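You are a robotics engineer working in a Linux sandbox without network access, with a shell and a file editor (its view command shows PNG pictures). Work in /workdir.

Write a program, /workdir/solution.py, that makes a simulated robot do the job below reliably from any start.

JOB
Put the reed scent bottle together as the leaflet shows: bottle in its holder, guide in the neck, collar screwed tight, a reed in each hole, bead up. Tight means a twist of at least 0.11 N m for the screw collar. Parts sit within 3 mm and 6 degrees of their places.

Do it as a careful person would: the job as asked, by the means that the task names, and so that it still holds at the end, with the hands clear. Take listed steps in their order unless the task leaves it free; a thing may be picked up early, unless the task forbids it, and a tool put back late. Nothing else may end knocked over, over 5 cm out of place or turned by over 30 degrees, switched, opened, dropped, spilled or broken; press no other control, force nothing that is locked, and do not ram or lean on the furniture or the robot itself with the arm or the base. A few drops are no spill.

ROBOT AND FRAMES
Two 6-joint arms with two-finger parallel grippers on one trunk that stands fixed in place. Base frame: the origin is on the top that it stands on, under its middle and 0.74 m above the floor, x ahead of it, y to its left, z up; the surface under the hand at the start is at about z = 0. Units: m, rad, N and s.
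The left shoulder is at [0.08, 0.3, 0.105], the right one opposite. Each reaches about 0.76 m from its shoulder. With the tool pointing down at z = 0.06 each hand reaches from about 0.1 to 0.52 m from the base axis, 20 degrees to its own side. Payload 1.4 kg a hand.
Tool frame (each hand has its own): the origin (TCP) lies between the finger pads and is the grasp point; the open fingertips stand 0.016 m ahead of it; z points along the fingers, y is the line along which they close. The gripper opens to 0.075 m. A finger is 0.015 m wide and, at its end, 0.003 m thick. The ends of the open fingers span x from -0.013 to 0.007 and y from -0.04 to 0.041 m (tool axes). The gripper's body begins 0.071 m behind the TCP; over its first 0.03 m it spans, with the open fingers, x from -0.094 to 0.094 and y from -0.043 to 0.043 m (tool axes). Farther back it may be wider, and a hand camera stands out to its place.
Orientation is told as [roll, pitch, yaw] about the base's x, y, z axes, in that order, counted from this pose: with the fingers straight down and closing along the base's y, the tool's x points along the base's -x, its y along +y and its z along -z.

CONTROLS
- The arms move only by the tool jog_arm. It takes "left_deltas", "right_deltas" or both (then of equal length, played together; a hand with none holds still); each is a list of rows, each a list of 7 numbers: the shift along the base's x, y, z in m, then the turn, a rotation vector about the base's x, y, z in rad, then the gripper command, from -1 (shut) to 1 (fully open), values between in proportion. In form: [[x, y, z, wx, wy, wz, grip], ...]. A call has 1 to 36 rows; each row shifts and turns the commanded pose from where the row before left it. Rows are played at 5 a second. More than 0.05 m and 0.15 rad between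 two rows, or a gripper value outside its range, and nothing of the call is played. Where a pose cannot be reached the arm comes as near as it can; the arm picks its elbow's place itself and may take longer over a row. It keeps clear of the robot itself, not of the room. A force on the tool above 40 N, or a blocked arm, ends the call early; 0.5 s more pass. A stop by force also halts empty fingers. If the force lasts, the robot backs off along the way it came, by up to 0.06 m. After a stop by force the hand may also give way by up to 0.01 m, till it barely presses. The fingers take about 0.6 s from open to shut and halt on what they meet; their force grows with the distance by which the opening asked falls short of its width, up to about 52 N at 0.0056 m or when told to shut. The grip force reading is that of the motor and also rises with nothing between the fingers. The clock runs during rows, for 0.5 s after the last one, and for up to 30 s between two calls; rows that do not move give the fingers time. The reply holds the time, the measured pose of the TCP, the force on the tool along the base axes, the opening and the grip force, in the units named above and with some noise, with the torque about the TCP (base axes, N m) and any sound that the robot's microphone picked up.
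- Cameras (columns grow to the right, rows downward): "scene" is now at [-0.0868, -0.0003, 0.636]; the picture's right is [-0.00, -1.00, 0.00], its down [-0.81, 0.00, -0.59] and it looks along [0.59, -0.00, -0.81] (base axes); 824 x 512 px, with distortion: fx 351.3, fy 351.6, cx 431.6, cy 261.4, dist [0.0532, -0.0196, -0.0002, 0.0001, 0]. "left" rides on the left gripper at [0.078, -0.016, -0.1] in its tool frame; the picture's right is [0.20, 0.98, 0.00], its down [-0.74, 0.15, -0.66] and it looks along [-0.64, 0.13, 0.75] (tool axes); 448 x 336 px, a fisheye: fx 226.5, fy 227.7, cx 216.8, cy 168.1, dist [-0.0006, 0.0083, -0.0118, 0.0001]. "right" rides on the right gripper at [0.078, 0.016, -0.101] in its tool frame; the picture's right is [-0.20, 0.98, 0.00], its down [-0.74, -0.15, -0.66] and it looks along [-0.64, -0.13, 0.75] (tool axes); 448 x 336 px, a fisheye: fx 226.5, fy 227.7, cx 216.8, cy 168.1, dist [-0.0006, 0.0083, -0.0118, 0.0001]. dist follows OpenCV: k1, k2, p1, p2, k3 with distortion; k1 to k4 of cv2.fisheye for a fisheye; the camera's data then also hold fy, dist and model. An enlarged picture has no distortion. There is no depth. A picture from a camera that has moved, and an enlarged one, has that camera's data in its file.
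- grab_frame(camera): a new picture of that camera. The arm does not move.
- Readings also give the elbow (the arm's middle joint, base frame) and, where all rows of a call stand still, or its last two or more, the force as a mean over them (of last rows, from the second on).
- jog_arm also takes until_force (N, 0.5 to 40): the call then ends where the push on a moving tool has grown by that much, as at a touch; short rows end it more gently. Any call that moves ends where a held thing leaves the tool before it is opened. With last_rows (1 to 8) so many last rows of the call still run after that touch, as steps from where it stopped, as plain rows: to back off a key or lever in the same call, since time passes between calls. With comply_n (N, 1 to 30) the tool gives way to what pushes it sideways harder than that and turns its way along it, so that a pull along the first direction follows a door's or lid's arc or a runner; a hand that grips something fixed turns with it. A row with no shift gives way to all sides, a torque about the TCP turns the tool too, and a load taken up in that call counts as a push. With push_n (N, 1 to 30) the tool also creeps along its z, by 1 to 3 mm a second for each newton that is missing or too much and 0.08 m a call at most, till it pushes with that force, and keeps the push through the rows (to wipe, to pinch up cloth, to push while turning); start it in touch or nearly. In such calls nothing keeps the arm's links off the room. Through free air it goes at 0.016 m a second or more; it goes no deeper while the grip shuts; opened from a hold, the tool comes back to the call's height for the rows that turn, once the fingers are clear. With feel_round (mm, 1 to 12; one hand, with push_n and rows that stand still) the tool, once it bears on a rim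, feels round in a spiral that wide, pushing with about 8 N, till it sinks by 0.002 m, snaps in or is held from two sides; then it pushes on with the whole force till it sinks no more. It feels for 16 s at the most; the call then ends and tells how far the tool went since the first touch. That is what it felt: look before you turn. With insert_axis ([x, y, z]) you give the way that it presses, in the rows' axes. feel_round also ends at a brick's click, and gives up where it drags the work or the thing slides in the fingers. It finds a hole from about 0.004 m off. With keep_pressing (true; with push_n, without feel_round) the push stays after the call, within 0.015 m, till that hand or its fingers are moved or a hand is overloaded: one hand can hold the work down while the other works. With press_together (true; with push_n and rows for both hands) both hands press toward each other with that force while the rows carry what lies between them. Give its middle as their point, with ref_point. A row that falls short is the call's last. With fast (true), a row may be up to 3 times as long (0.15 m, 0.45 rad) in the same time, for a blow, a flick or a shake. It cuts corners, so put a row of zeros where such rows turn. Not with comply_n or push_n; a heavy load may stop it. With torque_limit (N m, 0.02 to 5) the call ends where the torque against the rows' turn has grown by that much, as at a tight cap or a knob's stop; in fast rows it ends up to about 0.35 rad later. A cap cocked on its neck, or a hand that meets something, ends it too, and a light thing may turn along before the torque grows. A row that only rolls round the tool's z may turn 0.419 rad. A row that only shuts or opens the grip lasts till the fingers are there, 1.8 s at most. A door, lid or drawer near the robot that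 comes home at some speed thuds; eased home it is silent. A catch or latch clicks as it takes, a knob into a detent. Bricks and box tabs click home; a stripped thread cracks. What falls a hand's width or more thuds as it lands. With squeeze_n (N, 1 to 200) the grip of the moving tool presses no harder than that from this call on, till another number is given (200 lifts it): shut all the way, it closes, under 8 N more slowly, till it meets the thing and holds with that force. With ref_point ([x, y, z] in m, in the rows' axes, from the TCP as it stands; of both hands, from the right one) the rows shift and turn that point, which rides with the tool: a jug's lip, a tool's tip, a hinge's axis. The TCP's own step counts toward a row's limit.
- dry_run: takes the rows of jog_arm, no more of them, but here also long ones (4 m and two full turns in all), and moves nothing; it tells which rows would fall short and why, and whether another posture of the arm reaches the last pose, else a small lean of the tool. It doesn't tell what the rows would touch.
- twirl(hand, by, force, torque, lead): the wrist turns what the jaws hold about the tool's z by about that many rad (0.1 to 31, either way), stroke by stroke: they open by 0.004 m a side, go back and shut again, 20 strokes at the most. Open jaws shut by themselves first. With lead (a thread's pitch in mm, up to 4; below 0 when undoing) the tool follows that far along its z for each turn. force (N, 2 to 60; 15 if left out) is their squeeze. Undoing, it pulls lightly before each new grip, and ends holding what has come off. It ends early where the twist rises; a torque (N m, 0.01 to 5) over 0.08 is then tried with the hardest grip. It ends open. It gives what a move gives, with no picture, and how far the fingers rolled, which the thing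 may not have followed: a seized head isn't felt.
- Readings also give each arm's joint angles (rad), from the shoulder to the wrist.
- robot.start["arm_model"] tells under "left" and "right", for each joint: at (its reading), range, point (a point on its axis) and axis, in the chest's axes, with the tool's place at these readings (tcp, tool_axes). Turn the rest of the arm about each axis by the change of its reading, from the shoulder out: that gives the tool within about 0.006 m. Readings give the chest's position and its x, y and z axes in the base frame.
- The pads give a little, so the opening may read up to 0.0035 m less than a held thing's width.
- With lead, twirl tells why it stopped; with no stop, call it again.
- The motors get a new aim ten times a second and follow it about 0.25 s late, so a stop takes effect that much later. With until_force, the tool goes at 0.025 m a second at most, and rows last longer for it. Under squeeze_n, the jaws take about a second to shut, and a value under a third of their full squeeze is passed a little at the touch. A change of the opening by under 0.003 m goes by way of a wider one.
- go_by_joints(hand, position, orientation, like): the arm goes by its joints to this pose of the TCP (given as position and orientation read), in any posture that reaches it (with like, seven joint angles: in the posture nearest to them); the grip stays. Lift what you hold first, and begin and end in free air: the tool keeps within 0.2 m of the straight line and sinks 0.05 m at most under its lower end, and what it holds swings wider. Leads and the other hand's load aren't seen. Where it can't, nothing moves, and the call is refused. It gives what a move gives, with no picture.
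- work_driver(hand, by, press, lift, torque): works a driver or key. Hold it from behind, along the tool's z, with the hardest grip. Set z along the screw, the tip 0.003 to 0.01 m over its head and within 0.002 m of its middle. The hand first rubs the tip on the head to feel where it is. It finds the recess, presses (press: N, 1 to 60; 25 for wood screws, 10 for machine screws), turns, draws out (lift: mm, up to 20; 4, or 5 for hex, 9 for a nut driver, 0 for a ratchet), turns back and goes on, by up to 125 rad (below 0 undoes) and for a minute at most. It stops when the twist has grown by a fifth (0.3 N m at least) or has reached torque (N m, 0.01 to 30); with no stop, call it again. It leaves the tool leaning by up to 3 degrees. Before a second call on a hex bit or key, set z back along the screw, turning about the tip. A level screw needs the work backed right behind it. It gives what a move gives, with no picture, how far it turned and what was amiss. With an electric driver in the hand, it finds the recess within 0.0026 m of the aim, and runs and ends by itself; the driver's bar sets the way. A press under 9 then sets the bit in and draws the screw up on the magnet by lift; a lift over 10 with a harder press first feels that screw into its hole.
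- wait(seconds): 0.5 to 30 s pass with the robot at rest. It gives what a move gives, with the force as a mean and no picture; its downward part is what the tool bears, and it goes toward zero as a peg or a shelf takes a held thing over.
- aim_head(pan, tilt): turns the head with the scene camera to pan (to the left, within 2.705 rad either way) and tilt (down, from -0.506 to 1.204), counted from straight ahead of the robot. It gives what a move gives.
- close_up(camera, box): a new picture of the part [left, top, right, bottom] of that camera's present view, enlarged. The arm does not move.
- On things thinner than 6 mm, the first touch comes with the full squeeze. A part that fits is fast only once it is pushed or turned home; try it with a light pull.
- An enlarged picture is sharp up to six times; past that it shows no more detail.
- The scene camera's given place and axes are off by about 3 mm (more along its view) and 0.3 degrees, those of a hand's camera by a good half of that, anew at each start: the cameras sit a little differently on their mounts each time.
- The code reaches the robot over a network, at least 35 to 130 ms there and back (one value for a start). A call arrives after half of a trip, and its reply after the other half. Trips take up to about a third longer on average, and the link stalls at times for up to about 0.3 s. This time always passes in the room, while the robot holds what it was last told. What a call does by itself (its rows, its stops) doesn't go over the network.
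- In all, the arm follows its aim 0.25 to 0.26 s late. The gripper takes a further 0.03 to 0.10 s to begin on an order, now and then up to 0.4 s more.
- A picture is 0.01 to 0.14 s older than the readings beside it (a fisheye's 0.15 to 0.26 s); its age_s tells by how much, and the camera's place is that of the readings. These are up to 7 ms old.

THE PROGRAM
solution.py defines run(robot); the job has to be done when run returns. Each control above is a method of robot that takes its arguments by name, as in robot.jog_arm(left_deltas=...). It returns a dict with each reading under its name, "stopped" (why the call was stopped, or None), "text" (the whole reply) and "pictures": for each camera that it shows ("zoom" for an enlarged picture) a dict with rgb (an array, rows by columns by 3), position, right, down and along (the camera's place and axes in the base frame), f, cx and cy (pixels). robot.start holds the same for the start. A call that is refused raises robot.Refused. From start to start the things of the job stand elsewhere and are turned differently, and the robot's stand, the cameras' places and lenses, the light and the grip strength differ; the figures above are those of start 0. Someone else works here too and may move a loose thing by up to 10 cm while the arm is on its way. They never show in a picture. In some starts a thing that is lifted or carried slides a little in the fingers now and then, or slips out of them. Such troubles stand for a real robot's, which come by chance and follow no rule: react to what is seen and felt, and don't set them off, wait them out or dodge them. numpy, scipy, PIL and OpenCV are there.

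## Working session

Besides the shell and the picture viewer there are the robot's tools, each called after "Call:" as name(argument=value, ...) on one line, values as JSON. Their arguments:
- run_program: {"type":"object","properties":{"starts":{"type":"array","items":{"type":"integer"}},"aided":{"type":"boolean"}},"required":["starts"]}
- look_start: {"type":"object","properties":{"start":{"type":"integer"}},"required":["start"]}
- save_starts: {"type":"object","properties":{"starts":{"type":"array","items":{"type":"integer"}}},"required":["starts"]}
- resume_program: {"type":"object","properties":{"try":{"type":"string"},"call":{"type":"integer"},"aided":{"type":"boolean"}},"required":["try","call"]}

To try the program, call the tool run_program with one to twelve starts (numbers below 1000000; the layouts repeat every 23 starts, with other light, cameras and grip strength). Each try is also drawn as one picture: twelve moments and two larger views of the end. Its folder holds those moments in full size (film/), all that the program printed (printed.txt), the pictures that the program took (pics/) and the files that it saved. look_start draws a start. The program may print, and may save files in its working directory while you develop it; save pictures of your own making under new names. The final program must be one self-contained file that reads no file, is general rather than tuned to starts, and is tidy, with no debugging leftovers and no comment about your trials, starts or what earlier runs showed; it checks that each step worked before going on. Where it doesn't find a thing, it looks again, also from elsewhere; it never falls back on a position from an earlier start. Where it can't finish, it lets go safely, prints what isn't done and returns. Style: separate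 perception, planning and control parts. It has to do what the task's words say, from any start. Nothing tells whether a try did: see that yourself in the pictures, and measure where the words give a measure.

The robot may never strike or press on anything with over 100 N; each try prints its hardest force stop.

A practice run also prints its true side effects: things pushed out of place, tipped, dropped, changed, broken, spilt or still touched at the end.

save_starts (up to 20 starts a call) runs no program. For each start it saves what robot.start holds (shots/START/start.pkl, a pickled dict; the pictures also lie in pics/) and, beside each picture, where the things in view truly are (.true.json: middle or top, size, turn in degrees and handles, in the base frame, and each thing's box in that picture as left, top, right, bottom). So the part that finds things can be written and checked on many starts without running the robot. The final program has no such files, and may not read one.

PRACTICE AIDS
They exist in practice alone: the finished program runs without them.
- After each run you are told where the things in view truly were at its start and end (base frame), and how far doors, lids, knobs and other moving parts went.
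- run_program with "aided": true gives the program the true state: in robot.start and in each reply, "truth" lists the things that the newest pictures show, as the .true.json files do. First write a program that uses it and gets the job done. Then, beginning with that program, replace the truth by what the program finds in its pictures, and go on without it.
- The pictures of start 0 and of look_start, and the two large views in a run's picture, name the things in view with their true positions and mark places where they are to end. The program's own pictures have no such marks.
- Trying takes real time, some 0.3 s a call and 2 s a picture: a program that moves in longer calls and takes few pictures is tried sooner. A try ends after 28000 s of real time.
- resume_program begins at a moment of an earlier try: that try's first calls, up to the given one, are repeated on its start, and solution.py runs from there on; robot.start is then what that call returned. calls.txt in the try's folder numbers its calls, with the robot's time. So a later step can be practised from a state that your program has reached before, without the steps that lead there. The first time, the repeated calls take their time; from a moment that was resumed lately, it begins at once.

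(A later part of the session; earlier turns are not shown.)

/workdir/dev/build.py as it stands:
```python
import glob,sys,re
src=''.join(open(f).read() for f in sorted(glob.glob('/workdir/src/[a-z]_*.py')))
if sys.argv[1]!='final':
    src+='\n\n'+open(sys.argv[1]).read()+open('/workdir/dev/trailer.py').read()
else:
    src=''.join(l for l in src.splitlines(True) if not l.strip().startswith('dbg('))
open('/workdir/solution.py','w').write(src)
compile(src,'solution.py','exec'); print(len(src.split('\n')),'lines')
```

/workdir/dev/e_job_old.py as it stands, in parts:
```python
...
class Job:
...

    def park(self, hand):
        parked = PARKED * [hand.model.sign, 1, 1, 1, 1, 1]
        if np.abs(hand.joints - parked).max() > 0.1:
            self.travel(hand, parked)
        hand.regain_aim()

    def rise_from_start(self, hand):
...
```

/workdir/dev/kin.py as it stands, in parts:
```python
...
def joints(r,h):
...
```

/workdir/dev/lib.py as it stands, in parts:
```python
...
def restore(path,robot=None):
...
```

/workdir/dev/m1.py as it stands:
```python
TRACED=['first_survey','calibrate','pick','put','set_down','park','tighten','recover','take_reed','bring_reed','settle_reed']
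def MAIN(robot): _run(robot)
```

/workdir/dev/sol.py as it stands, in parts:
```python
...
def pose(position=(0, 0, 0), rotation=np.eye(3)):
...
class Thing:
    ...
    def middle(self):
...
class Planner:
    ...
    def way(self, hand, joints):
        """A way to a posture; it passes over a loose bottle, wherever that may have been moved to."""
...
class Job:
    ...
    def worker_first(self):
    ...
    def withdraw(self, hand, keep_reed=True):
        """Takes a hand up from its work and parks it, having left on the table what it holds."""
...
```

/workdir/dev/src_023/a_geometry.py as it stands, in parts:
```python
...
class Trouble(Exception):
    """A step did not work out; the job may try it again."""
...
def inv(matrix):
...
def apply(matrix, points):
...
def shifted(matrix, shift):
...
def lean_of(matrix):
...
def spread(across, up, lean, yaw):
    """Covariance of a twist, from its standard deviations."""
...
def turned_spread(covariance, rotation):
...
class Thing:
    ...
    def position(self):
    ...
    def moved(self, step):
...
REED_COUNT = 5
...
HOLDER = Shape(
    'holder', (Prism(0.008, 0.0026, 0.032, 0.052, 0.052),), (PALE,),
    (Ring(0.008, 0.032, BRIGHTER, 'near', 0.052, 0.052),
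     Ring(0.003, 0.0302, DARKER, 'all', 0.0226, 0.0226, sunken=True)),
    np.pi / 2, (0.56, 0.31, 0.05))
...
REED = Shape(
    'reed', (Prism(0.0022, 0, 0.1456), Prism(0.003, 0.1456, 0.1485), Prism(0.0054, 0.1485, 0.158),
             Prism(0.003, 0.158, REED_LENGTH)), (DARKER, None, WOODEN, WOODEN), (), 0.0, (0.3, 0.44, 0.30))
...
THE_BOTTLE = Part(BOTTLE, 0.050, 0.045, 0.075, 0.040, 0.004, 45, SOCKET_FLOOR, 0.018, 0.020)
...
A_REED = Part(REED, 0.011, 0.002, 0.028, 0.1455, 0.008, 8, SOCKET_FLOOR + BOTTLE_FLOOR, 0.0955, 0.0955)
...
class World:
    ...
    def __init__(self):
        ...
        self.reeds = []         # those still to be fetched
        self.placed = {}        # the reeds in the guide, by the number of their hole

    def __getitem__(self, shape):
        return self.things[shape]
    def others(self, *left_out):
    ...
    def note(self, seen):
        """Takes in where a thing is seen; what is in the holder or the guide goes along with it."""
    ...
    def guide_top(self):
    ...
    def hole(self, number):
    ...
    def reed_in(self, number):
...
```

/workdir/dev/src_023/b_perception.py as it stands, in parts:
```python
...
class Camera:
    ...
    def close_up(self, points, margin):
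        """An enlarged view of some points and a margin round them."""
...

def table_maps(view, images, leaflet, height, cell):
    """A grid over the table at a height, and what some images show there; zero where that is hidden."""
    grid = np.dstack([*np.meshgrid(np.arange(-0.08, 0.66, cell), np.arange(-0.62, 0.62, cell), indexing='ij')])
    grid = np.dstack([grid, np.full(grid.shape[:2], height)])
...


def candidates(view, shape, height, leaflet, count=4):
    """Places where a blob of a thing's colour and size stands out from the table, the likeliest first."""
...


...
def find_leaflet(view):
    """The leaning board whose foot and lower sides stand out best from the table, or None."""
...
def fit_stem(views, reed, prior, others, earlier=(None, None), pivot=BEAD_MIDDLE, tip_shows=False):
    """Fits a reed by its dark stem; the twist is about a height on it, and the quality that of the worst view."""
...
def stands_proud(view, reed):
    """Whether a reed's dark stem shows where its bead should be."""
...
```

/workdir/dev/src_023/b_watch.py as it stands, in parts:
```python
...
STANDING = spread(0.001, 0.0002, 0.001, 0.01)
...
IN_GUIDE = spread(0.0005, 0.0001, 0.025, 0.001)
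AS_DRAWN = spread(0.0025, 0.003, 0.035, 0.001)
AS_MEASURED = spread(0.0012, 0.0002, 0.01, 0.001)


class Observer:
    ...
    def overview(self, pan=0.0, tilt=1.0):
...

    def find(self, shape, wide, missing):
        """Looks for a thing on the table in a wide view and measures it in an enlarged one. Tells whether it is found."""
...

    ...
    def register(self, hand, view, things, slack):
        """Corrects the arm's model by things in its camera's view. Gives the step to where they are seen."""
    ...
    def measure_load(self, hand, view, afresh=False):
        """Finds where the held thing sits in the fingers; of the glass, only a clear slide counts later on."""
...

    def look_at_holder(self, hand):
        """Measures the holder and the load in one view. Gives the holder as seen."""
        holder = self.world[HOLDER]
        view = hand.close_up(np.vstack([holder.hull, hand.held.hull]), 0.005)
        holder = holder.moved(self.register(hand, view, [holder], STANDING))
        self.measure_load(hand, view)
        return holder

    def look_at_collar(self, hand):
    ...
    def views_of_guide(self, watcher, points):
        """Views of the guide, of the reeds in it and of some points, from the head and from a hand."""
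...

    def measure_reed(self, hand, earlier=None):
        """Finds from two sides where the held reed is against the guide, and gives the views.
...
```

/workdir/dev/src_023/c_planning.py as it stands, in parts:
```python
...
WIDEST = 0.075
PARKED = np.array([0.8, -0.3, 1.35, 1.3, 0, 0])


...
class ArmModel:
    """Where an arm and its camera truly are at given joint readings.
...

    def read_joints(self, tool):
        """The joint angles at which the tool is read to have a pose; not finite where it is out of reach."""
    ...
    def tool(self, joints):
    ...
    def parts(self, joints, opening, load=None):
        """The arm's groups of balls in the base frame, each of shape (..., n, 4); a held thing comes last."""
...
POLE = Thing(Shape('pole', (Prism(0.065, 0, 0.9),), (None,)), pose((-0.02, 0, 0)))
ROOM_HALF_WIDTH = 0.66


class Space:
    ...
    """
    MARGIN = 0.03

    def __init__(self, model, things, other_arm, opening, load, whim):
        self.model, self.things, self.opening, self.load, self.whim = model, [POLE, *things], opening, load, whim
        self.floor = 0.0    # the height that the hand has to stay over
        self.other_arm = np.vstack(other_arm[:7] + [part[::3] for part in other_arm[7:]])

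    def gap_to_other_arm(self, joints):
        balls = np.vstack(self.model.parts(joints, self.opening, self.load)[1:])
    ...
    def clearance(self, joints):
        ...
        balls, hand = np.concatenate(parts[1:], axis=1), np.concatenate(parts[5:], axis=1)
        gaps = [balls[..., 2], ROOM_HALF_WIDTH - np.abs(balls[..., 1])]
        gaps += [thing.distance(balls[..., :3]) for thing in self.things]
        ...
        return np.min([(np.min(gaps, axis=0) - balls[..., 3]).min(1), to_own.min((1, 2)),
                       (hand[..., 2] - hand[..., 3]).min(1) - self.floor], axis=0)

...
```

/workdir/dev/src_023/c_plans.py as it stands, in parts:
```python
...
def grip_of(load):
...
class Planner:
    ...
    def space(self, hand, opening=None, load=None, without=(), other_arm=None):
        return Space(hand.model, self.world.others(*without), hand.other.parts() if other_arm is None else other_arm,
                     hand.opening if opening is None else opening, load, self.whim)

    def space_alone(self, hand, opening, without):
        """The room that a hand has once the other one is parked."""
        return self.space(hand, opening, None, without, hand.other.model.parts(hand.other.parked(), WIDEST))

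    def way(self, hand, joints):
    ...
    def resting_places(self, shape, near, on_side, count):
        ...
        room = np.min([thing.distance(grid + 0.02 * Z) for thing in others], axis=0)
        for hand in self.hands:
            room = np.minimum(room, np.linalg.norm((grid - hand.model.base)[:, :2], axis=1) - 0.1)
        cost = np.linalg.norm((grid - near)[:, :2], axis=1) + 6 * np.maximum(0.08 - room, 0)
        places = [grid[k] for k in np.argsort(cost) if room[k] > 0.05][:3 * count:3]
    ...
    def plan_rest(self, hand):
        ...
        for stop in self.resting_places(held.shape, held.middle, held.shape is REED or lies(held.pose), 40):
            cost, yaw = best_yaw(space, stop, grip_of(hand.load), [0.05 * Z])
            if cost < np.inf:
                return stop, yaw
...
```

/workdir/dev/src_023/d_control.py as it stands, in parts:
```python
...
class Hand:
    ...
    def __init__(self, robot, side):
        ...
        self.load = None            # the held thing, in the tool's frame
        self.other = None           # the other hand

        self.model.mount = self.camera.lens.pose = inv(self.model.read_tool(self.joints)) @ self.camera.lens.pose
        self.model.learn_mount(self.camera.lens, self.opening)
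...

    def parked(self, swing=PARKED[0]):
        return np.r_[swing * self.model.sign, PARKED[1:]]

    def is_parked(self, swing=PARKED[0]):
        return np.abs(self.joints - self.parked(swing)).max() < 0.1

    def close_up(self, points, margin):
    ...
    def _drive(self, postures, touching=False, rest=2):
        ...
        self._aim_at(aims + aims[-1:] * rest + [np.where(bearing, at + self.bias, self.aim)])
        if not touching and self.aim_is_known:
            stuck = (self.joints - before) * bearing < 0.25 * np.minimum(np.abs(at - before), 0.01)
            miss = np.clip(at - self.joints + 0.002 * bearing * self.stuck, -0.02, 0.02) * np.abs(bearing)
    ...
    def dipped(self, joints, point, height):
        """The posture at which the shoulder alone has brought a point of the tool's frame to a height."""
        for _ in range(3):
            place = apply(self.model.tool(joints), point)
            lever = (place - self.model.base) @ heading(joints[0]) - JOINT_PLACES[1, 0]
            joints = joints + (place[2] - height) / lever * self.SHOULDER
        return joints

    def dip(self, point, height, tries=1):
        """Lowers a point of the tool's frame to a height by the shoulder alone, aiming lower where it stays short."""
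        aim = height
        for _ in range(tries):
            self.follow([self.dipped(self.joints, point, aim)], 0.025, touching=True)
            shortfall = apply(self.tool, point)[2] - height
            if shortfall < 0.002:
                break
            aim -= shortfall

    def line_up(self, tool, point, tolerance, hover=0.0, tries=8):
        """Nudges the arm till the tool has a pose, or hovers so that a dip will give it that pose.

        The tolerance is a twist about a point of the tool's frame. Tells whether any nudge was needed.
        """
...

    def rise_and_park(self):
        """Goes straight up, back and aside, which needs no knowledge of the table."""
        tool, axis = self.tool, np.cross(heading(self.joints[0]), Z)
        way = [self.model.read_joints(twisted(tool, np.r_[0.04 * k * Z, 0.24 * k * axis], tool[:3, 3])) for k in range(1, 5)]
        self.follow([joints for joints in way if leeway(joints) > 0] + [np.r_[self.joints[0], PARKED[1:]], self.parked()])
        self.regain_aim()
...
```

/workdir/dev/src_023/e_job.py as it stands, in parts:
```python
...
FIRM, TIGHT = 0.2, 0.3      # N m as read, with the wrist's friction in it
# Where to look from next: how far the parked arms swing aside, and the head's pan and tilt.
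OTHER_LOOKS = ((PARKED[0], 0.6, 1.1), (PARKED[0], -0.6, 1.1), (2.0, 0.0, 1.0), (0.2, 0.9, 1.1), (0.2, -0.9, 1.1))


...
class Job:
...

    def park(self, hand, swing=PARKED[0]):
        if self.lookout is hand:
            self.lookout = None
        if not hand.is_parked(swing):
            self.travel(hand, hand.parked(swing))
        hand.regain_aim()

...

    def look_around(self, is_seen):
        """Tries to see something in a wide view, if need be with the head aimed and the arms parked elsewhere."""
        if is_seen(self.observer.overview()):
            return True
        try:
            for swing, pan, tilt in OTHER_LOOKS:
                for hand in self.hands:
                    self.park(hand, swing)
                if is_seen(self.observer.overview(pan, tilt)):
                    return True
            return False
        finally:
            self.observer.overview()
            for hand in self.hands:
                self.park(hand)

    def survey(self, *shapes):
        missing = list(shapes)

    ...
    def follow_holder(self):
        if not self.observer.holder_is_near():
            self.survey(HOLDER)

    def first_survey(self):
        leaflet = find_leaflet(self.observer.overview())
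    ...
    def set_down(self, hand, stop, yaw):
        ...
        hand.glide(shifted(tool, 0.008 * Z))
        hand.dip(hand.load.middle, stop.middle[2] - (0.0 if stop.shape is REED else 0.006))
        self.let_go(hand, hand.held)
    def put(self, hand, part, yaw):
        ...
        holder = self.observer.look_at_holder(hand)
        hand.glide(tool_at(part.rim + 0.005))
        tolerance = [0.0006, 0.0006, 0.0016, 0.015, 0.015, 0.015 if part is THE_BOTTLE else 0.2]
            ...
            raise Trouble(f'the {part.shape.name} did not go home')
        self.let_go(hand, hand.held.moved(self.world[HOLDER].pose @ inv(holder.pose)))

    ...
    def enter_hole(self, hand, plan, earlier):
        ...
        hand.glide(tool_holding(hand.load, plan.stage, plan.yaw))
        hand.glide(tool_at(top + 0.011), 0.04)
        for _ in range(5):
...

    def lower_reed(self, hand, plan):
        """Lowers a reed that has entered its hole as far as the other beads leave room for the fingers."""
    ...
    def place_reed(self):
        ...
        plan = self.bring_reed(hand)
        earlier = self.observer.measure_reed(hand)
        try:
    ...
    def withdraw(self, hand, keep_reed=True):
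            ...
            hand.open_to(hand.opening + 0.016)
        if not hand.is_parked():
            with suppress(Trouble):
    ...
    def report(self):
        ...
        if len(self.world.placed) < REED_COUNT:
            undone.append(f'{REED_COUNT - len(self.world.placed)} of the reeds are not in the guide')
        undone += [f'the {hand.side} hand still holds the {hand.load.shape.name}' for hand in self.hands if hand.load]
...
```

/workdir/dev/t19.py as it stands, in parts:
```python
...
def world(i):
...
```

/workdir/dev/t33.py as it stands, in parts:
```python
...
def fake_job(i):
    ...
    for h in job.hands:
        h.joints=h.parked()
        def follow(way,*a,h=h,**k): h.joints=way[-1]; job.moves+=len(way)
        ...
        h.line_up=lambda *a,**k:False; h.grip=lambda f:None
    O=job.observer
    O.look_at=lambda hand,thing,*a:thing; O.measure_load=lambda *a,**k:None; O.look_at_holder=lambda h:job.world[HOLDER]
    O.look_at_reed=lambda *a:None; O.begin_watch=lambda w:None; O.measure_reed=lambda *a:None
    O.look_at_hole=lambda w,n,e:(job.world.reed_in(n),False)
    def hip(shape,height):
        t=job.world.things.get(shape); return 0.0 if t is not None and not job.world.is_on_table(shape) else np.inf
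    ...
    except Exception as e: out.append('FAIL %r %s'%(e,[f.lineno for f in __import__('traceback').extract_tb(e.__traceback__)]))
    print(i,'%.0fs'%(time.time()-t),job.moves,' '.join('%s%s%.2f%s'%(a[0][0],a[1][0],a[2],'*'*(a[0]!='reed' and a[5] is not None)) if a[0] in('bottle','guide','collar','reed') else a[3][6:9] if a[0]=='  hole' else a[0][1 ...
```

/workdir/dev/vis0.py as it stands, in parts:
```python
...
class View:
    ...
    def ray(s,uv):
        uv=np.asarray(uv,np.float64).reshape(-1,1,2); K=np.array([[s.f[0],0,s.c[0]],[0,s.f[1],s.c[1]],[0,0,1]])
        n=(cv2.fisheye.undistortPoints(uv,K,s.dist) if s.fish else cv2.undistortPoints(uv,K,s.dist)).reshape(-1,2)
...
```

```bash
cd /workdir/src; python3 - <<'E'
import re
def sub(f,a,b,n=1):
    s=open(f).read(); assert s.count(a)>=1,(f,a); assert n!=1 or s.count(a)==1,(f,a,s.count(a)); open(f,'w').write(s.replace(a,b))
# world
sub('a_geometry.py',"""        self.placed = {}        # the reeds in the guide, by the number of their hole
""","""        self.placed = {}        # the reeds in the guide, by the number of their hole
        self.table_sides = -0.4, 0.4    # in y; a wall may stand beyond them
""")
# perception
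sub('b_perception.py',"np.arange(-0.62, 0.62, cell), indexing='ij')])","np.arange(-half_width, half_width, cell), indexing='ij')])")
sub('b_perception.py',"def table_maps(view, images, leaflet, height, cell):","def table_maps(view, images, leaflet, height, cell, half_width=0.62):")
sub('b_perception.py','''def candidates(view, shape''','''def table_sides(view, known):
    """The least and the greatest y that the table reaches, from a view and from what is known."""
    grid, is_table = table_maps(view, [np.abs(view.channels[..., 1:3]).max(2) < 0.1], None, 0.0, 0.005, 0.9)
    sides = np.r_[known, grid[0, is_table.sum(0) > 8, 1]]
    return sides.min(), sides.max()


def candidates(view, shape''')
# planning
sub('c_planning.py',"PARKED = np.array([0.8, -0.3, 1.35, 1.3, 0, 0])\n",
"""PARKED = np.array([0.8, -0.3, 1.35, 1.3, 0, 0])     # of the left arm; the right one mirrors it
LEANING = np.array([-0.5, 0.5, 0.42, 1.3, 0, 0])    # lets the head see what the parked arm hides
""")
sub('c_planning.py',"ROOM_HALF_WIDTH = 0.66\n","")
sub('c_planning.py','''    MARGIN = 0.03

    def __init__(self, model, things, other_arm, opening, load, whim):
        self.model, self.things, self.opening, self.load, self.whim = model, [POLE, *things], opening, load, whim
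''','''    MARGIN = 0.03
    OVERHANG = 0.06     # past the table's sides
    WRIST_OUT = 0.07    # nearer to the axis of its stand, the wrist does not follow its rows

    def __init__(self, model, things, sides, other_arm, opening, load, whim):
        self.model, self.things, self.opening, self.load, self.whim = model, [POLE, *things], opening, load, whim
        self.sides = sides[0] - self.OVERHANG, sides[1] + self.OVERHANG
''')
sub('c_planning.py',"gaps = [balls[..., 2], ROOM_HALF_WIDTH - np.abs(balls[..., 1])]","gaps = [balls[..., 2], balls[..., 1] - self.sides[0], self.sides[1] - balls[..., 1]]")
sub('c_planning.py',"""                       (hand[..., 2] - hand[..., 3]).min(1) - self.floor], axis=0)""",
"""                       (hand[..., 2] - hand[..., 3]).min(1) - self.floor,
                       self.model.wrist_out(joints) - self.WRIST_OUT], axis=0)""")
sub('c_planning.py','''    def read_joints(self, tool):''','''    def wrist_out(self, joints):
        """How far the wrist stands out from the axis of the arm's stand."""
        frames = self.frames(joints)
        return ((frames[..., 5, :3, 3] - self.base) * frames[..., 0, :3, 0]).sum(-1)

    def read_joints(self, tool):''')
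sub('c_plans.py','''        return Space(hand.model, self.world.others(*without), hand.other.parts() if other_arm is None else other_arm,
                     hand.opening if opening is None else opening, load, self.whim)
''','''        return Space(hand.model, self.world.others(*without), self.world.table_sides,
                     hand.other.parts() if other_arm is None else other_arm,
                     hand.opening if opening is None else opening, load, self.whim)
''')
sub('c_plans.py',"hand.other.model.parts(hand.other.parked(), WIDEST))\n",'''hand.other.model.parts(hand.other.parked, WIDEST))

    def plan_parking(self, hand):
        """The parked posture, swung aside as far as the room allows."""
        postures = np.array([hand.mirrored([swing, *PARKED[1:]]) for swing in np.linspace(PARKED[0], 0, 9)])
        return postures[np.argmax(self.space(hand, WIDEST).clearance(postures) > 0.02)]
''')
# control
sub('d_control.py','''        self.other = None           # the other hand
''','''        self.other = None           # the other hand
        self.parked = self.mirrored([0, *PARKED[1:]])
''')
sub('d_control.py','''    def parked(self, swing=PARKED[0]):
        return np.r_[swing * self.model.sign, PARKED[1:]]

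    def is_parked(self, swing=PARKED[0]):
        return np.abs(self.joints - self.parked(swing)).max() < 0.1
''','''    def mirrored(self, posture):
        """This arm's form of a posture of the left arm."""
        return np.where(ArmModel.UNLOADED, self.model.sign, 1) * posture

    @property
    def is_parked(self):
        return np.abs(self.joints - self.parked).max() < 0.1
''')
sub('d_control.py','''        if not touching and self.aim_is_known:
            stuck''','''        if self.aim_is_known and np.abs(at - self.joints).max() > 0.12:
            self.lose_aim()
            raise Trouble(f'the {self.side} arm fell short of its goal')
        if self.aim_is_known and not touching:
            stuck''')
sub('d_control.py','''    def rise_and_park(self):
        """Goes straight up, back and aside, which needs no knowledge of the table."""''','''    def rise(self):
        """Goes straight up and back, which needs no knowledge of the table."""''')
sub('d_control.py',"+ [np.r_[self.joints[0], PARKED[1:]], self.parked()])","+ [np.r_[self.joints[0], PARKED[1:]]])")
# watch
sub('b_watch.py',"AS_MEASURED = spread(0.0012, 0.0002, 0.01, 0.001)\n","AS_MEASURED = spread(0.0012, 0.0002, 0.01, 0.001)\nSWUNG = np.diag(np.square([0.003, 0.002, 0.003, 0.03, 0.15, 0.03]))\n")
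sub('b_watch.py','''    def find(self, shape, wide, missing):''','''    def look_at_room(self):
        wide = self.overview()
        self.world.table_sides = table_sides(wide, self.world.table_sides)
        leaflet = find_leaflet(wide)
        if leaflet is not None:
            self.world.note(leaflet)

    def find(self, shape, wide, missing):''')
sub('b_watch.py','''    def look_at_holder(self, hand):
        """Measures the holder and the load in one view. Gives the holder as seen."""
        holder = self.world[HOLDER]
        view = hand.close_up(np.vstack([holder.hull, hand.held.hull]), 0.005)
        holder = holder.moved(self.register(hand, view, [holder], STANDING))
        self.measure_load(hand, view)
        return holder
''','''    def look_at_holder(self, hand, load_shows=True):
        """Measures the holder and the load in one view. Gives the holder as seen."""
        holder = self.world[HOLDER]
        view = hand.close_up(np.vstack([holder.hull, hand.held.hull]), 0.005)
        holder = holder.moved(self.register(hand, view, [holder], STANDING))
        if load_shows:
            self.measure_load(hand, view)
        return holder
''')
s=open('b_watch.py').read()
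a=s.index("    def measure_reed(self")
s=s[:a]+'''    def _take_in_stem(self, hand, fit):
        if fit.quality < 0.3 or fit.found < 20:
            raise Trouble('the held reed is not to be seen')
        hand.load = Thing(REED, inv(hand.tool) @ fit.moved(hand.held.pose))

    def measure_reed_beside(self, hand):
        """Finds from two sides where the reed held beside the guide is, even if it has swung in the fingers.

        Gives the views; they tell its stem from those of the others later on.
        """
        def measure(prior, swing):
            held = hand.held
            points = apply(held.pose, [[0, 0, -0.008], [0, 0, 0.135]])
            points = np.vstack([points, points[0] + np.outer([-swing, swing], np.cross(hand.tool[:3, 1], held.axis)),
                                [*self.world.guide_top[:2], points[1, 2]]])
            views = self.views_of_guide(hand.other, points)
            return views, fit_stem(views, held, prior, self.world.others(), tip_shows=not swing)

        views, fit = measure(AS_DRAWN, 0.0)
        if fit.quality < 0.5:
            swung = measure(turned_spread(SWUNG, hand.tool[:3, :3]), 0.05)[1]
            if swung.quality > fit.quality + 0.2:
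                self._take_in_stem(hand, swung)
                views, fit = measure(AS_DRAWN, 0.0)
        self._take_in_stem(hand, fit)
        return views

    def measure_reed_over(self, hand, earlier):
        """Finds from two sides where the reed held over the guide, or in it, is."""
        views = self.views_of_guide(hand.other, apply(hand.held.pose, [[0, 0, -0.008], [0, 0, 0.12]]))
        self._take_in_stem(hand, fit_stem(views, hand.held, AS_MEASURED, self.world.others(REED), earlier))

    def look_at_hole(self, watcher, number, earlier):
        """Gives the reed that has come into a hole since some earlier views, or None, and whether it stands proud."""
        views = self.views_of_guide(watcher, self.world.guide_top + 0.085 * Z)
        reed, solids, pivot = self.world.reed_in(number), self.world.others(REED), self.world.guide_top[2] - A_REED.seat
        prior, showing = IN_GUIDE, []
        for view, before in zip(views, earlier):
            fit = fit_stem([view], reed, prior, solids, [before], pivot)
            if fit.quality > 0.6:
                reed.pose, prior = fit.moved(reed.pose), fit.covariance
                showing.append(view)
        return (reed, any(stands_proud(view, reed) for view in showing)) if showing else (None, False)

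'''
open('b_watch.py','w').write(s)
# job
sub('e_job.py','''# Where to look from next: how far the parked arms swing aside, and the head's pan and tilt.
OTHER_LOOKS = ((PARKED[0], 0.6, 1.1), (PARKED[0], -0.6, 1.1), (2.0, 0.0, 1.0), (0.2, 0.9, 1.1), (0.2, -0.9, 1.1))
''','')
sub('e_job.py','''    def park(self, hand, swing=PARKED[0]):
        if self.lookout is hand:
            self.lookout = None
        if not hand.is_parked(swing):
            self.travel(hand, hand.parked(swing))
''','''    def park(self, hand):
        if self.lookout is hand:
            self.lookout = None
        if not hand.is_parked:
            self.travel(hand, hand.parked)
''')
s=open('e_job.py').read()
a=s.index("    def look_around("); b=s.index("    def survey(self")
s=s[:a]+'''    def look_around(self, is_seen):
        """Tries to see something in a wide view, if need be with the head turned and an arm moved away."""
        if is_seen(self.observer.overview()):
            return True
        for hand in self.hands[::-1]:
            try:
                if is_seen(self.observer.overview(0.6 * hand.model.sign, 1.1)):
                    return True
                with suppress(Trouble):
                    self.travel(hand, hand.mirrored(LEANING))
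                if is_seen(self.observer.overview(0.5 * hand.model.sign, 1.0)):
                    return True
            finally:
                self.observer.overview()
                self.park(hand)
        return False

'''+s[b:]
a=s.index("    def first_survey("); b=s.index("        self.survey(HOLDER)\n        self.observer.level_head")
s=s[:a]+'''    def make_room(self):
        """Takes the arms out of the head's view, as far aside as the room allows."""
        for hand in self.hands:
            hand.rise()
        self.observer.look_at_room()
        for hand in self.hands:
            hand.parked = self.planner.plan_parking(hand)
            self.park(hand)

    def first_survey(self):
        self.observer.look_at_room()
'''+s[b:]
a=s.index("        hand.glide(tool_at(part.rim + 0.005))"); b=s.index("        self.let_go(hand, hand.held.moved(self.world[HOLDER]")
s=s[:a]+'''        hover = max(0.005, 0.4 * part.rim)
        hand.glide(tool_at(part.rim + hover))
        tolerance = [0.0006, 0.0006, 0.0016, 0.015, 0.015, 0.015 if part is THE_BOTTLE else 0.2]
        for _ in range(4):
            holder = self.observer.look_at_holder(hand)
            if not hand.line_up(tool_at(part.rim), hand.load.position, tolerance, hover):
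                break
        hand.dip(hand.load.position, holder.position[2] + part.seat + part.rim - 0.005, tries=2)
        hand.glide(tool_at(-0.003), 0.025, touching=True)
        holder = self.observer.look_at_holder(hand, load_shows=part is not THE_BOTTLE)
        miss = apply(inv(holder.pose), hand.held.position) - part.seat * Z
        dbg('seen at', miss * 1000)
        if np.linalg.norm(miss) > part.rim / 2:
            raise Trouble(f'the {part.shape.name} did not go home')
'''+s[b:]
a=s.index("        hand.glide(tool_at(top + 0.011), 0.04)"); b=s.index("    def lower_reed(")
s=s[:a]+'''        for _ in range(3):
            hand.glide(tool_at(top + 0.011), 0.04)
            for _ in range(5):
                self.observer.measure_reed_over(hand, earlier)
                if not hand.line_up(tool_at(top), hand.load.position, [0.0008, 0.0008, 0.002, 0.02, 0.02, 0.2], 0.008, 4):
                    break
            for tries in (1, 2):
                hand.dip(hand.load.position, top - 0.009, tries)
                self.observer.measure_reed_over(hand, earlier)
                miss = apply(inv(hand.held.pose), self.world.hole(plan.hole))
                dbg('  in hole', miss * 1000, 'lean %.3f' % lean_of(hand.held.pose))
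                if np.hypot(*miss[:2]) > 0.0022:
                    break
                if miss[2] > 0.005:
                    return
            dbg('Trouble: missed once')
            hand.glide(shifted(hand.tool, (top + 0.011 - hand.held.position[2]) * Z), 0.04, touching=True)
        raise Trouble('the reed missed its hole')

'''+s[b:]
s=s.replace("earlier = self.observer.measure_reed(hand)","earlier = self.observer.measure_reed_beside(hand)")
s=s.replace("if not hand.is_parked():","if not hand.is_parked:")
s=s.replace('''        for hand in self.hands:
            hand.rise_and_park()
''','''        self.make_room()
''')
s=s.replace('''f'{REED_COUNT - len(self.world.placed)} of the reeds are not in the guide')''','''f'the guide holds only {len(self.world.placed)} of the {REED_COUNT} reeds')''')
open('e_job.py','w').write(s)
E
cd ../dev; python3 - <<'E'
s=open('t33.py').read()
s=s.replace("h.joints=h.parked()","h.joints=h.parked")
s=s.replace("O.measure_reed=lambda *a:None","O.measure_reed_beside=lambda *a:None")
s=s.replace("O.look_at_holder=lambda h:","O.look_at_holder=lambda h,**k:")
s=s.replace("    O=job.observer\n","""    O=job.observer
    L=[.67,.47,.46,.52,.42,.47,.57,.47,.52,.73,.42,.42,.48,.62,.52,.46,.77,.58,.77,.57,.52,.52,.76][i%23]; job.world.table_sides=L-1.3,L
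    for h in job.hands: h.parked=job.planner.plan_parking(h); job.park(h)
    for h in job.hands: job.travel(h,h.mirrored(LEANING)); job.park(h)
""")
s=s.replace("job.moves,' '","job.moves,[round(abs(h.parked[0]),1) for h in job.hands],' '")
open('t33.py','w').write(s)
E
time ./par.sh t33.py $(seq 0 22) | sed 's/  */ /g; s/np.float64//g' | cut -c1-230
```

```text
0 31s 234 [(0.8), (0.8)] bl0.15 gl0.30 cl0.30 rr0.90 -0.2 0.5 rr0.90 -0.1 0.5 rr0.90 -0.1 0.5 rr0.90 -0.1 0.5 rr0.90 -0.1 0.5
1 30s 227 [(0.6), (0.8)] br0.15 gr0.15 cr0.30 rr0.75 -0.0 0.9 rr0.90 0.01 0.9 rr0.75 0.05 0.9 rr0.75 0.07 0.9 rr0.75 0.09 0.9
2 23s 223 [(0.5), (0.8)] br0.00 gr0.15 cr0.30 rr0.75 -0.0 0.4 rr0.75 -0.0 0.4 rr0.75 0.01 0.4 rr0.75 0.06 0.4 rr0.75 0.07 0.4
3 33s 232 [(0.8), (0.8)] br0.00 gr0.15 cr0.15 rr0.75 0.01 0.6 rr0.75 0.03 0.6 rl0.90 0.00 1.9 rl1.05 0.06 1.6 rl1.05 0.10 1.6
4 29s 227 [(0.4), (0.8)] br0.00 gr0.15 cr0.15 rr0.90 -0.1 0.4 rr0.90 0.09 1.0 rr0.90 -0.1 0.4 rr0.90 0.27 1.0 rr0.90 1.83 0.4
5 32s 241 [(0.6), (0.8)] br0.30 gr0.15 cr0.15 rr0.90 -0.2 0.6 rr0.90 -0.1 0.6 rr0.90 -0.1 0.6 rr0.90 -0.1 0.6 rr0.90 -0.1 0.6
6 26s 240 [(0.8), (0.8)] bl0.30 gr0.30 cr0.30 rr0.90 -0.2 0.5 rr0.90 -0.1 0.5 rr0.90 -0.1 0.5 rr0.90 -0.1 0.5 rr0.90 -0.1 0.5
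7 21s 233 [(0.6), (0.8)] bl0.60 gr0.15 cr0.30 rr0.90 -0.1 1.0 rr0.90 -0.0 1.0 rr0.90 -0.0 1.0 rr0.90 -0.0 1.0 rr0.90 0.00 1.0
8 35s 235 [(0.8), (0.8)] br0.00 gr0.30 cr0.45 rr0.90 -0.2 0.7 rr0.90 -0.2 0.7 rr0.90 -0.1 0.7 rr0.90 -0.1 0.7 rr0.90 -0.1 0.7
9 22s 232 [(0.8), (0.8)] bl0.00 gl0.15 cl0.15 rr0.90 -0.2 0.2 rr0.90 -0.2 0.2 rr0.90 -0.2 0.2 rr0.90 -0.2 0.2 rr0.90 -0.1 0.2
10 29s 228 [(0.4), (0.8)] br0.30 gr0.15 cr0.15 rr0.75 -0.0 1.0 rr0.75 -0.0 1.0 rr0.75 0.02 1.0 rr0.90 0.06 1.0 rr0.90 0.07 1.0
11 28s 229 [(0.4), (0.8)] br0.00 gr0.15 cr0.15 rr0.90 -0.0 1.6 rr0.90 -0.0 1.6 rr0.90 0.00 1.6 rr0.90 0.03 1.6 rr0.90 0.05 1.6
12 28s 236 [(0.7), (0.8)] br0.00 gr0.15 cr0.15 rr0.90 -0.1 0.6 rr0.90 -0.1 0.6 rr0.90 -0.1 0.6 rr0.90 -0.1 0.6 rr0.90 -0.1 0.6
13 39s 232 [(0.8), (0.8)] bl0.15 gr0.30 cr0.30 rr0.90 -0.0 0.4 rr0.90 -0.0 0.4 rr0.90 -0.0 0.4 rr0.90 0.04 0.4 rr0.90 0.04 0.4
14 29s 232 [(0.8), (0.8)] br0.00 gr0.15 cr0.15 rr0.90 -0.2 0.3 rr0.90 -0.1 0.3 rr0.90 -0.1 0.3 rr0.90 -0.1 0.3 rr0.90 -0.1 0.3
15 29s 239 [(0.5), (0.8)] br0.15 gr0.30 cr0.15 rr0.90 -0.1 1.0 rr0.90 -0.0 1.0 rr0.90 -0.0 1.0 rr0.90 -0.0 1.0 rr0.90 0.00 1.0
16 15s 231 [(0.8), (0.8)] bl0.00 gl0.15 cl0.15 rr0.90 -0.3 0.4 rr0.90 -0.3 0.4 rr0.90 -0.2 0.4 rr0.90 -0.2 0.4 rr0.90 -0.2 0.4
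17 18s 234 [(0.8), (0.8)] br0.15 gr0.30 cl0.45 rr0.90 -0.2 0.5 rr0.90 -0.2 0.5 rr0.90 -0.1 0.5 rr0.90 -0.1 0.5 rr0.90 -0.1 0.5
18 14s 232 [(0.8), (0.8)] bl0.00 gl0.15 cl0.30 rr0.90 -0.3 0.4 rr0.90 -0.2 0.4 rr0.90 -0.2 0.4 rr0.90 -0.2 0.4 rr0.90 -0.2 0.4
19 13s 243 [(0.8), (0.8)] br0.15 gr0.30 cr0.15 rr1.50 0.13 0.2 rr1.50 0.14 0.2 rr1.50 0.18 0.2 rr1.50 0.20 0.2 rr1.50 0.23 0.2
20 20s 235 [(0.8), (0.8)] br0.15 gr0.15 cr0.15 rr0.90 -0.2 0.3 rr0.90 -0.1 0.3 rr0.90 -0.1 0.3 rr1.05 -0.1 0.3 rr0.90 -0.1 0.3
21 18s 232 [(0.8), (0.8)] br0.15 gr0.15 cr0.30 rr0.90 0.02 0.3 rr0.90 0.02 0.3 rr0.90 0.08 0.3 rr0.90 0.08 0.3 rr0.90 0.12 0.3
22 11s 237 [(0.8), (0.8)] bl0.00 gl0.15 cl0.30 rr0.90 -0.3 0.4 rr0.90 -0.3 0.4 rr0.90 -0.2 0.4 rr0.90 -0.2 0.4 rr0.90 -0.2 0.4
real	5m11.165s
user	9m54.567s
sys	0m1.400s
```

```bash
cd /workdir/dev; tail -n 14 ../runs/023_start48/log.txt | cut -c1-200; tail -n 4 ../runs/023_start48/moves.txt | cut -c1-150; cat > t39.py <<'E'
from lib import *
import traceback
job=restore('/workdir/runs/023_start48/state_rec3.pkl'); job.world.table_sides=-.83,.46
for h in job.hands:
    h.parked=job.planner.plan_parking(h)
    def follow(way,*a,h=h,**k): h.joints=way[-1]; print('  move',h.side,len(way),h.joints)
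    h.follow=follow; h.regain_aim=lambda:None; h.open_to=lambda o,h=h:setattr(h,'opening',o)
for h in job.worker_first()*2:
    try: job.withdraw(h,keep_reed=False)
    except Exception: traceback.print_exc()
E
python3 t39.py
```

```text
[258 609s]   fit 149_holder_register q 0.83 n 232 [-3.   1.5 -1.6  6.   5.2 -4.9] sd [0.1 0.2 0.1 1.8 1.3 2.1]
[260 609s]   guide q 0.94 [-0.   0.   0.  -0.1 -0.   1. ]
[260 609s]   fit 150_guide_guide_in q 0.66 n 95 [ 0.1  0.1  0.1 -0.  -0.   3.1] sd [ 0.4  0.7  0.3  1.   1.  15.5]
[260 609s]   fit 151_guide_fit_any_yaw q 0.67 n 97 [ 0.1  0.1  0.1 -0.   0.  96.5] sd [ 0.4  0.7  0.3  1.   1.  16.3]
[260 609s]   fit 152_guide_fit_any_yaw q 0.66 n 95 [ 0.1  0.1  0.1 -0.  -0.   3.1] sd [ 0.4  0.7  0.3  1.   1.  15.5]
[260 609s]   stem 153_stem_measure_reed q 0.13 n 12 [ -1.3  -3.7  11.7  37.  117.    0. ] sd [ 0.3  0.4  0.6 10.   4.6  1. ] tip [-19.2   2.   12.9]
[260 609s] Trouble: the held reed is not to be seen.
[260 609s]    truth bottle [0.2, -0.18, 0.056] -92.0 0; guide [0.199, -0.18, 0.102] 153.0 0; reed [0.328, -0.302, 0.089] -88.0 1; reed [0.333, -0.334, 0.088] -65.0 3; reed [0.224, -0.177, 0.213] -35.0
[260 609s] Giving up: 5 tries in a row went wrong.
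[262 622s] park left
[264 633s] park left
[265 633s]    truth bottle [0.2, -0.18, 0.056] -92.0 0; guide [0.199, -0.18, 0.102] 153.0 0; reed [0.328, -0.302, 0.089] -88.0 1; reed [0.333, -0.334, 0.088] -65.0 3; reed [0.226, -0.177, 0.293] -36.0
[265 633s] Not done: 5 of the reeds are not in the guide; the right hand still holds the reed.
[265 633s] end; wall 1165 s, of it in calls 824 s
261 right 1 9 want [  -2.4   99.6 -236.7  137.7    1.8    1.5] miss [ 4.9 -3.4  3.2  0.8  1.6  1.3] bias [  4.1   0.   -3.   -1.4 -14.2 -10.2] fr [10.
262 left 1 9 want [   0.3   56.2 -247.3  191.3   -0.1   -0.4] miss [ 1.4  1.  -1.4 -9.7 -0.1  3.5] bias [-4.3 -0.7  5.5 -9.   5.7  4.1] fr [ 8.5 18.  
263 left 0 23 want [1582.9 -760.9  361.9  -58.7  967.2 1029.5] miss [ 7.9  1.  -7.6 40.  -3.4 -1.3] bias [-1.5 -0.5  2.9  1.   5.   3.9] fr [ 9.3 17.9
264 right 1 10 want [  -2.3  125.3 -283.3  158.7    1.8    1.5] miss [ 2.9  5.1 -9.1  6.8  3.5  1.6] bias [  4.1   0.   -3.   -1.4 -14.2 -10.2] fr [10
  move right 4 [ 0.14 -0.58  1.52  1.45  0.38  0.34]
  move left 4 [-0.78  0.49  0.83  1.43 -1.07 -0.96]
  move left 1 [ 0.6  -0.3   1.35  1.3   0.    0.  ]Traceback (most recent call last):
  File "/workdir/dev/t39.py", line 9, in <module>
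    try: job.withdraw(h,keep_reed=False)
         ~~~~~~~~~~~~^^^^^^^^^^^^^^^^^^^
  File "/workdir/dev/sol.py", line 2433, in withdraw
    self.set_down(hand, *self.planner.plan_rest(hand))
                         ~~~~~~~~~~~~~~~~~~~~~~^^^^^^
  File "/workdir/dev/sol.py", line 1703, in plan_rest
    raise Trouble(f'there is no place for the {held.shape.name}')
sol.Trouble: there is no place for the reed
Traceback (most recent call last):
  File "/workdir/dev/t39.py", line 9, in <module>
    try: job.withdraw(h,keep_reed=False)
         ~~~~~~~~~~~~^^^^^^^^^^^^^^^^^^^
  File "/workdir/dev/sol.py", line 2433, in withdraw
    self.set_down(hand, *self.planner.plan_rest(hand))
                         ~~~~~~~~~~~~~~~~~~~~~~^^^^^^
  File "/workdir/dev/sol.py", line 1703, in plan_rest
    raise Trouble(f'there is no place for the {held.shape.name}')
sol.Trouble: there is no place for the reed
```

```bash
cd /workdir/src; python3 - <<'E'
def sub(f,a,b,n=1):
    s=open(f).read(); assert s.count(a)==1,(f,a,s.count(a)); open(f,'w').write(s.replace(a,b))
sub('c_plans.py',"""            cost, yaw = best_yaw(space, stop, grip_of(hand.load), [0.05 * Z])
""","""            stop = stop.moved(pose(0.016 * Z)) if held.shape is REED else stop
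            cost, yaw = best_yaw(space, stop, grip_of(hand.load), [0.05 * Z])
""")
sub('e_job.py',"stop.middle[2] - (0.0 if stop.shape is REED else 0.006))","stop.middle[2] - 0.006)")
E
cd ../dev; python3 t39.py; cd ..; python3 dev/build.py dev/m1.py
```

```text
  move right 4 [ 0.14 -0.58  1.52  1.45  0.38  0.34]
  move left 1 [ 0.6  -0.3   1.35  1.3   0.    0.  ]
  move right 2 [ 1.15  0.4   1.88  1.19 -0.66  1.1 ]
  move right 3 [ 1.15  0.46  1.92  1.09 -0.66  1.1 ]
  move right 1 [ 1.15  0.52  1.92  1.09 -0.66  1.1 ]
  move right 3 [ 1.15  0.46  1.88  1.19 -0.66  1.1 ]
  move right 2 [-0.8  -0.3   1.35  1.3  -0.   -0.  ]
2622 lines
```

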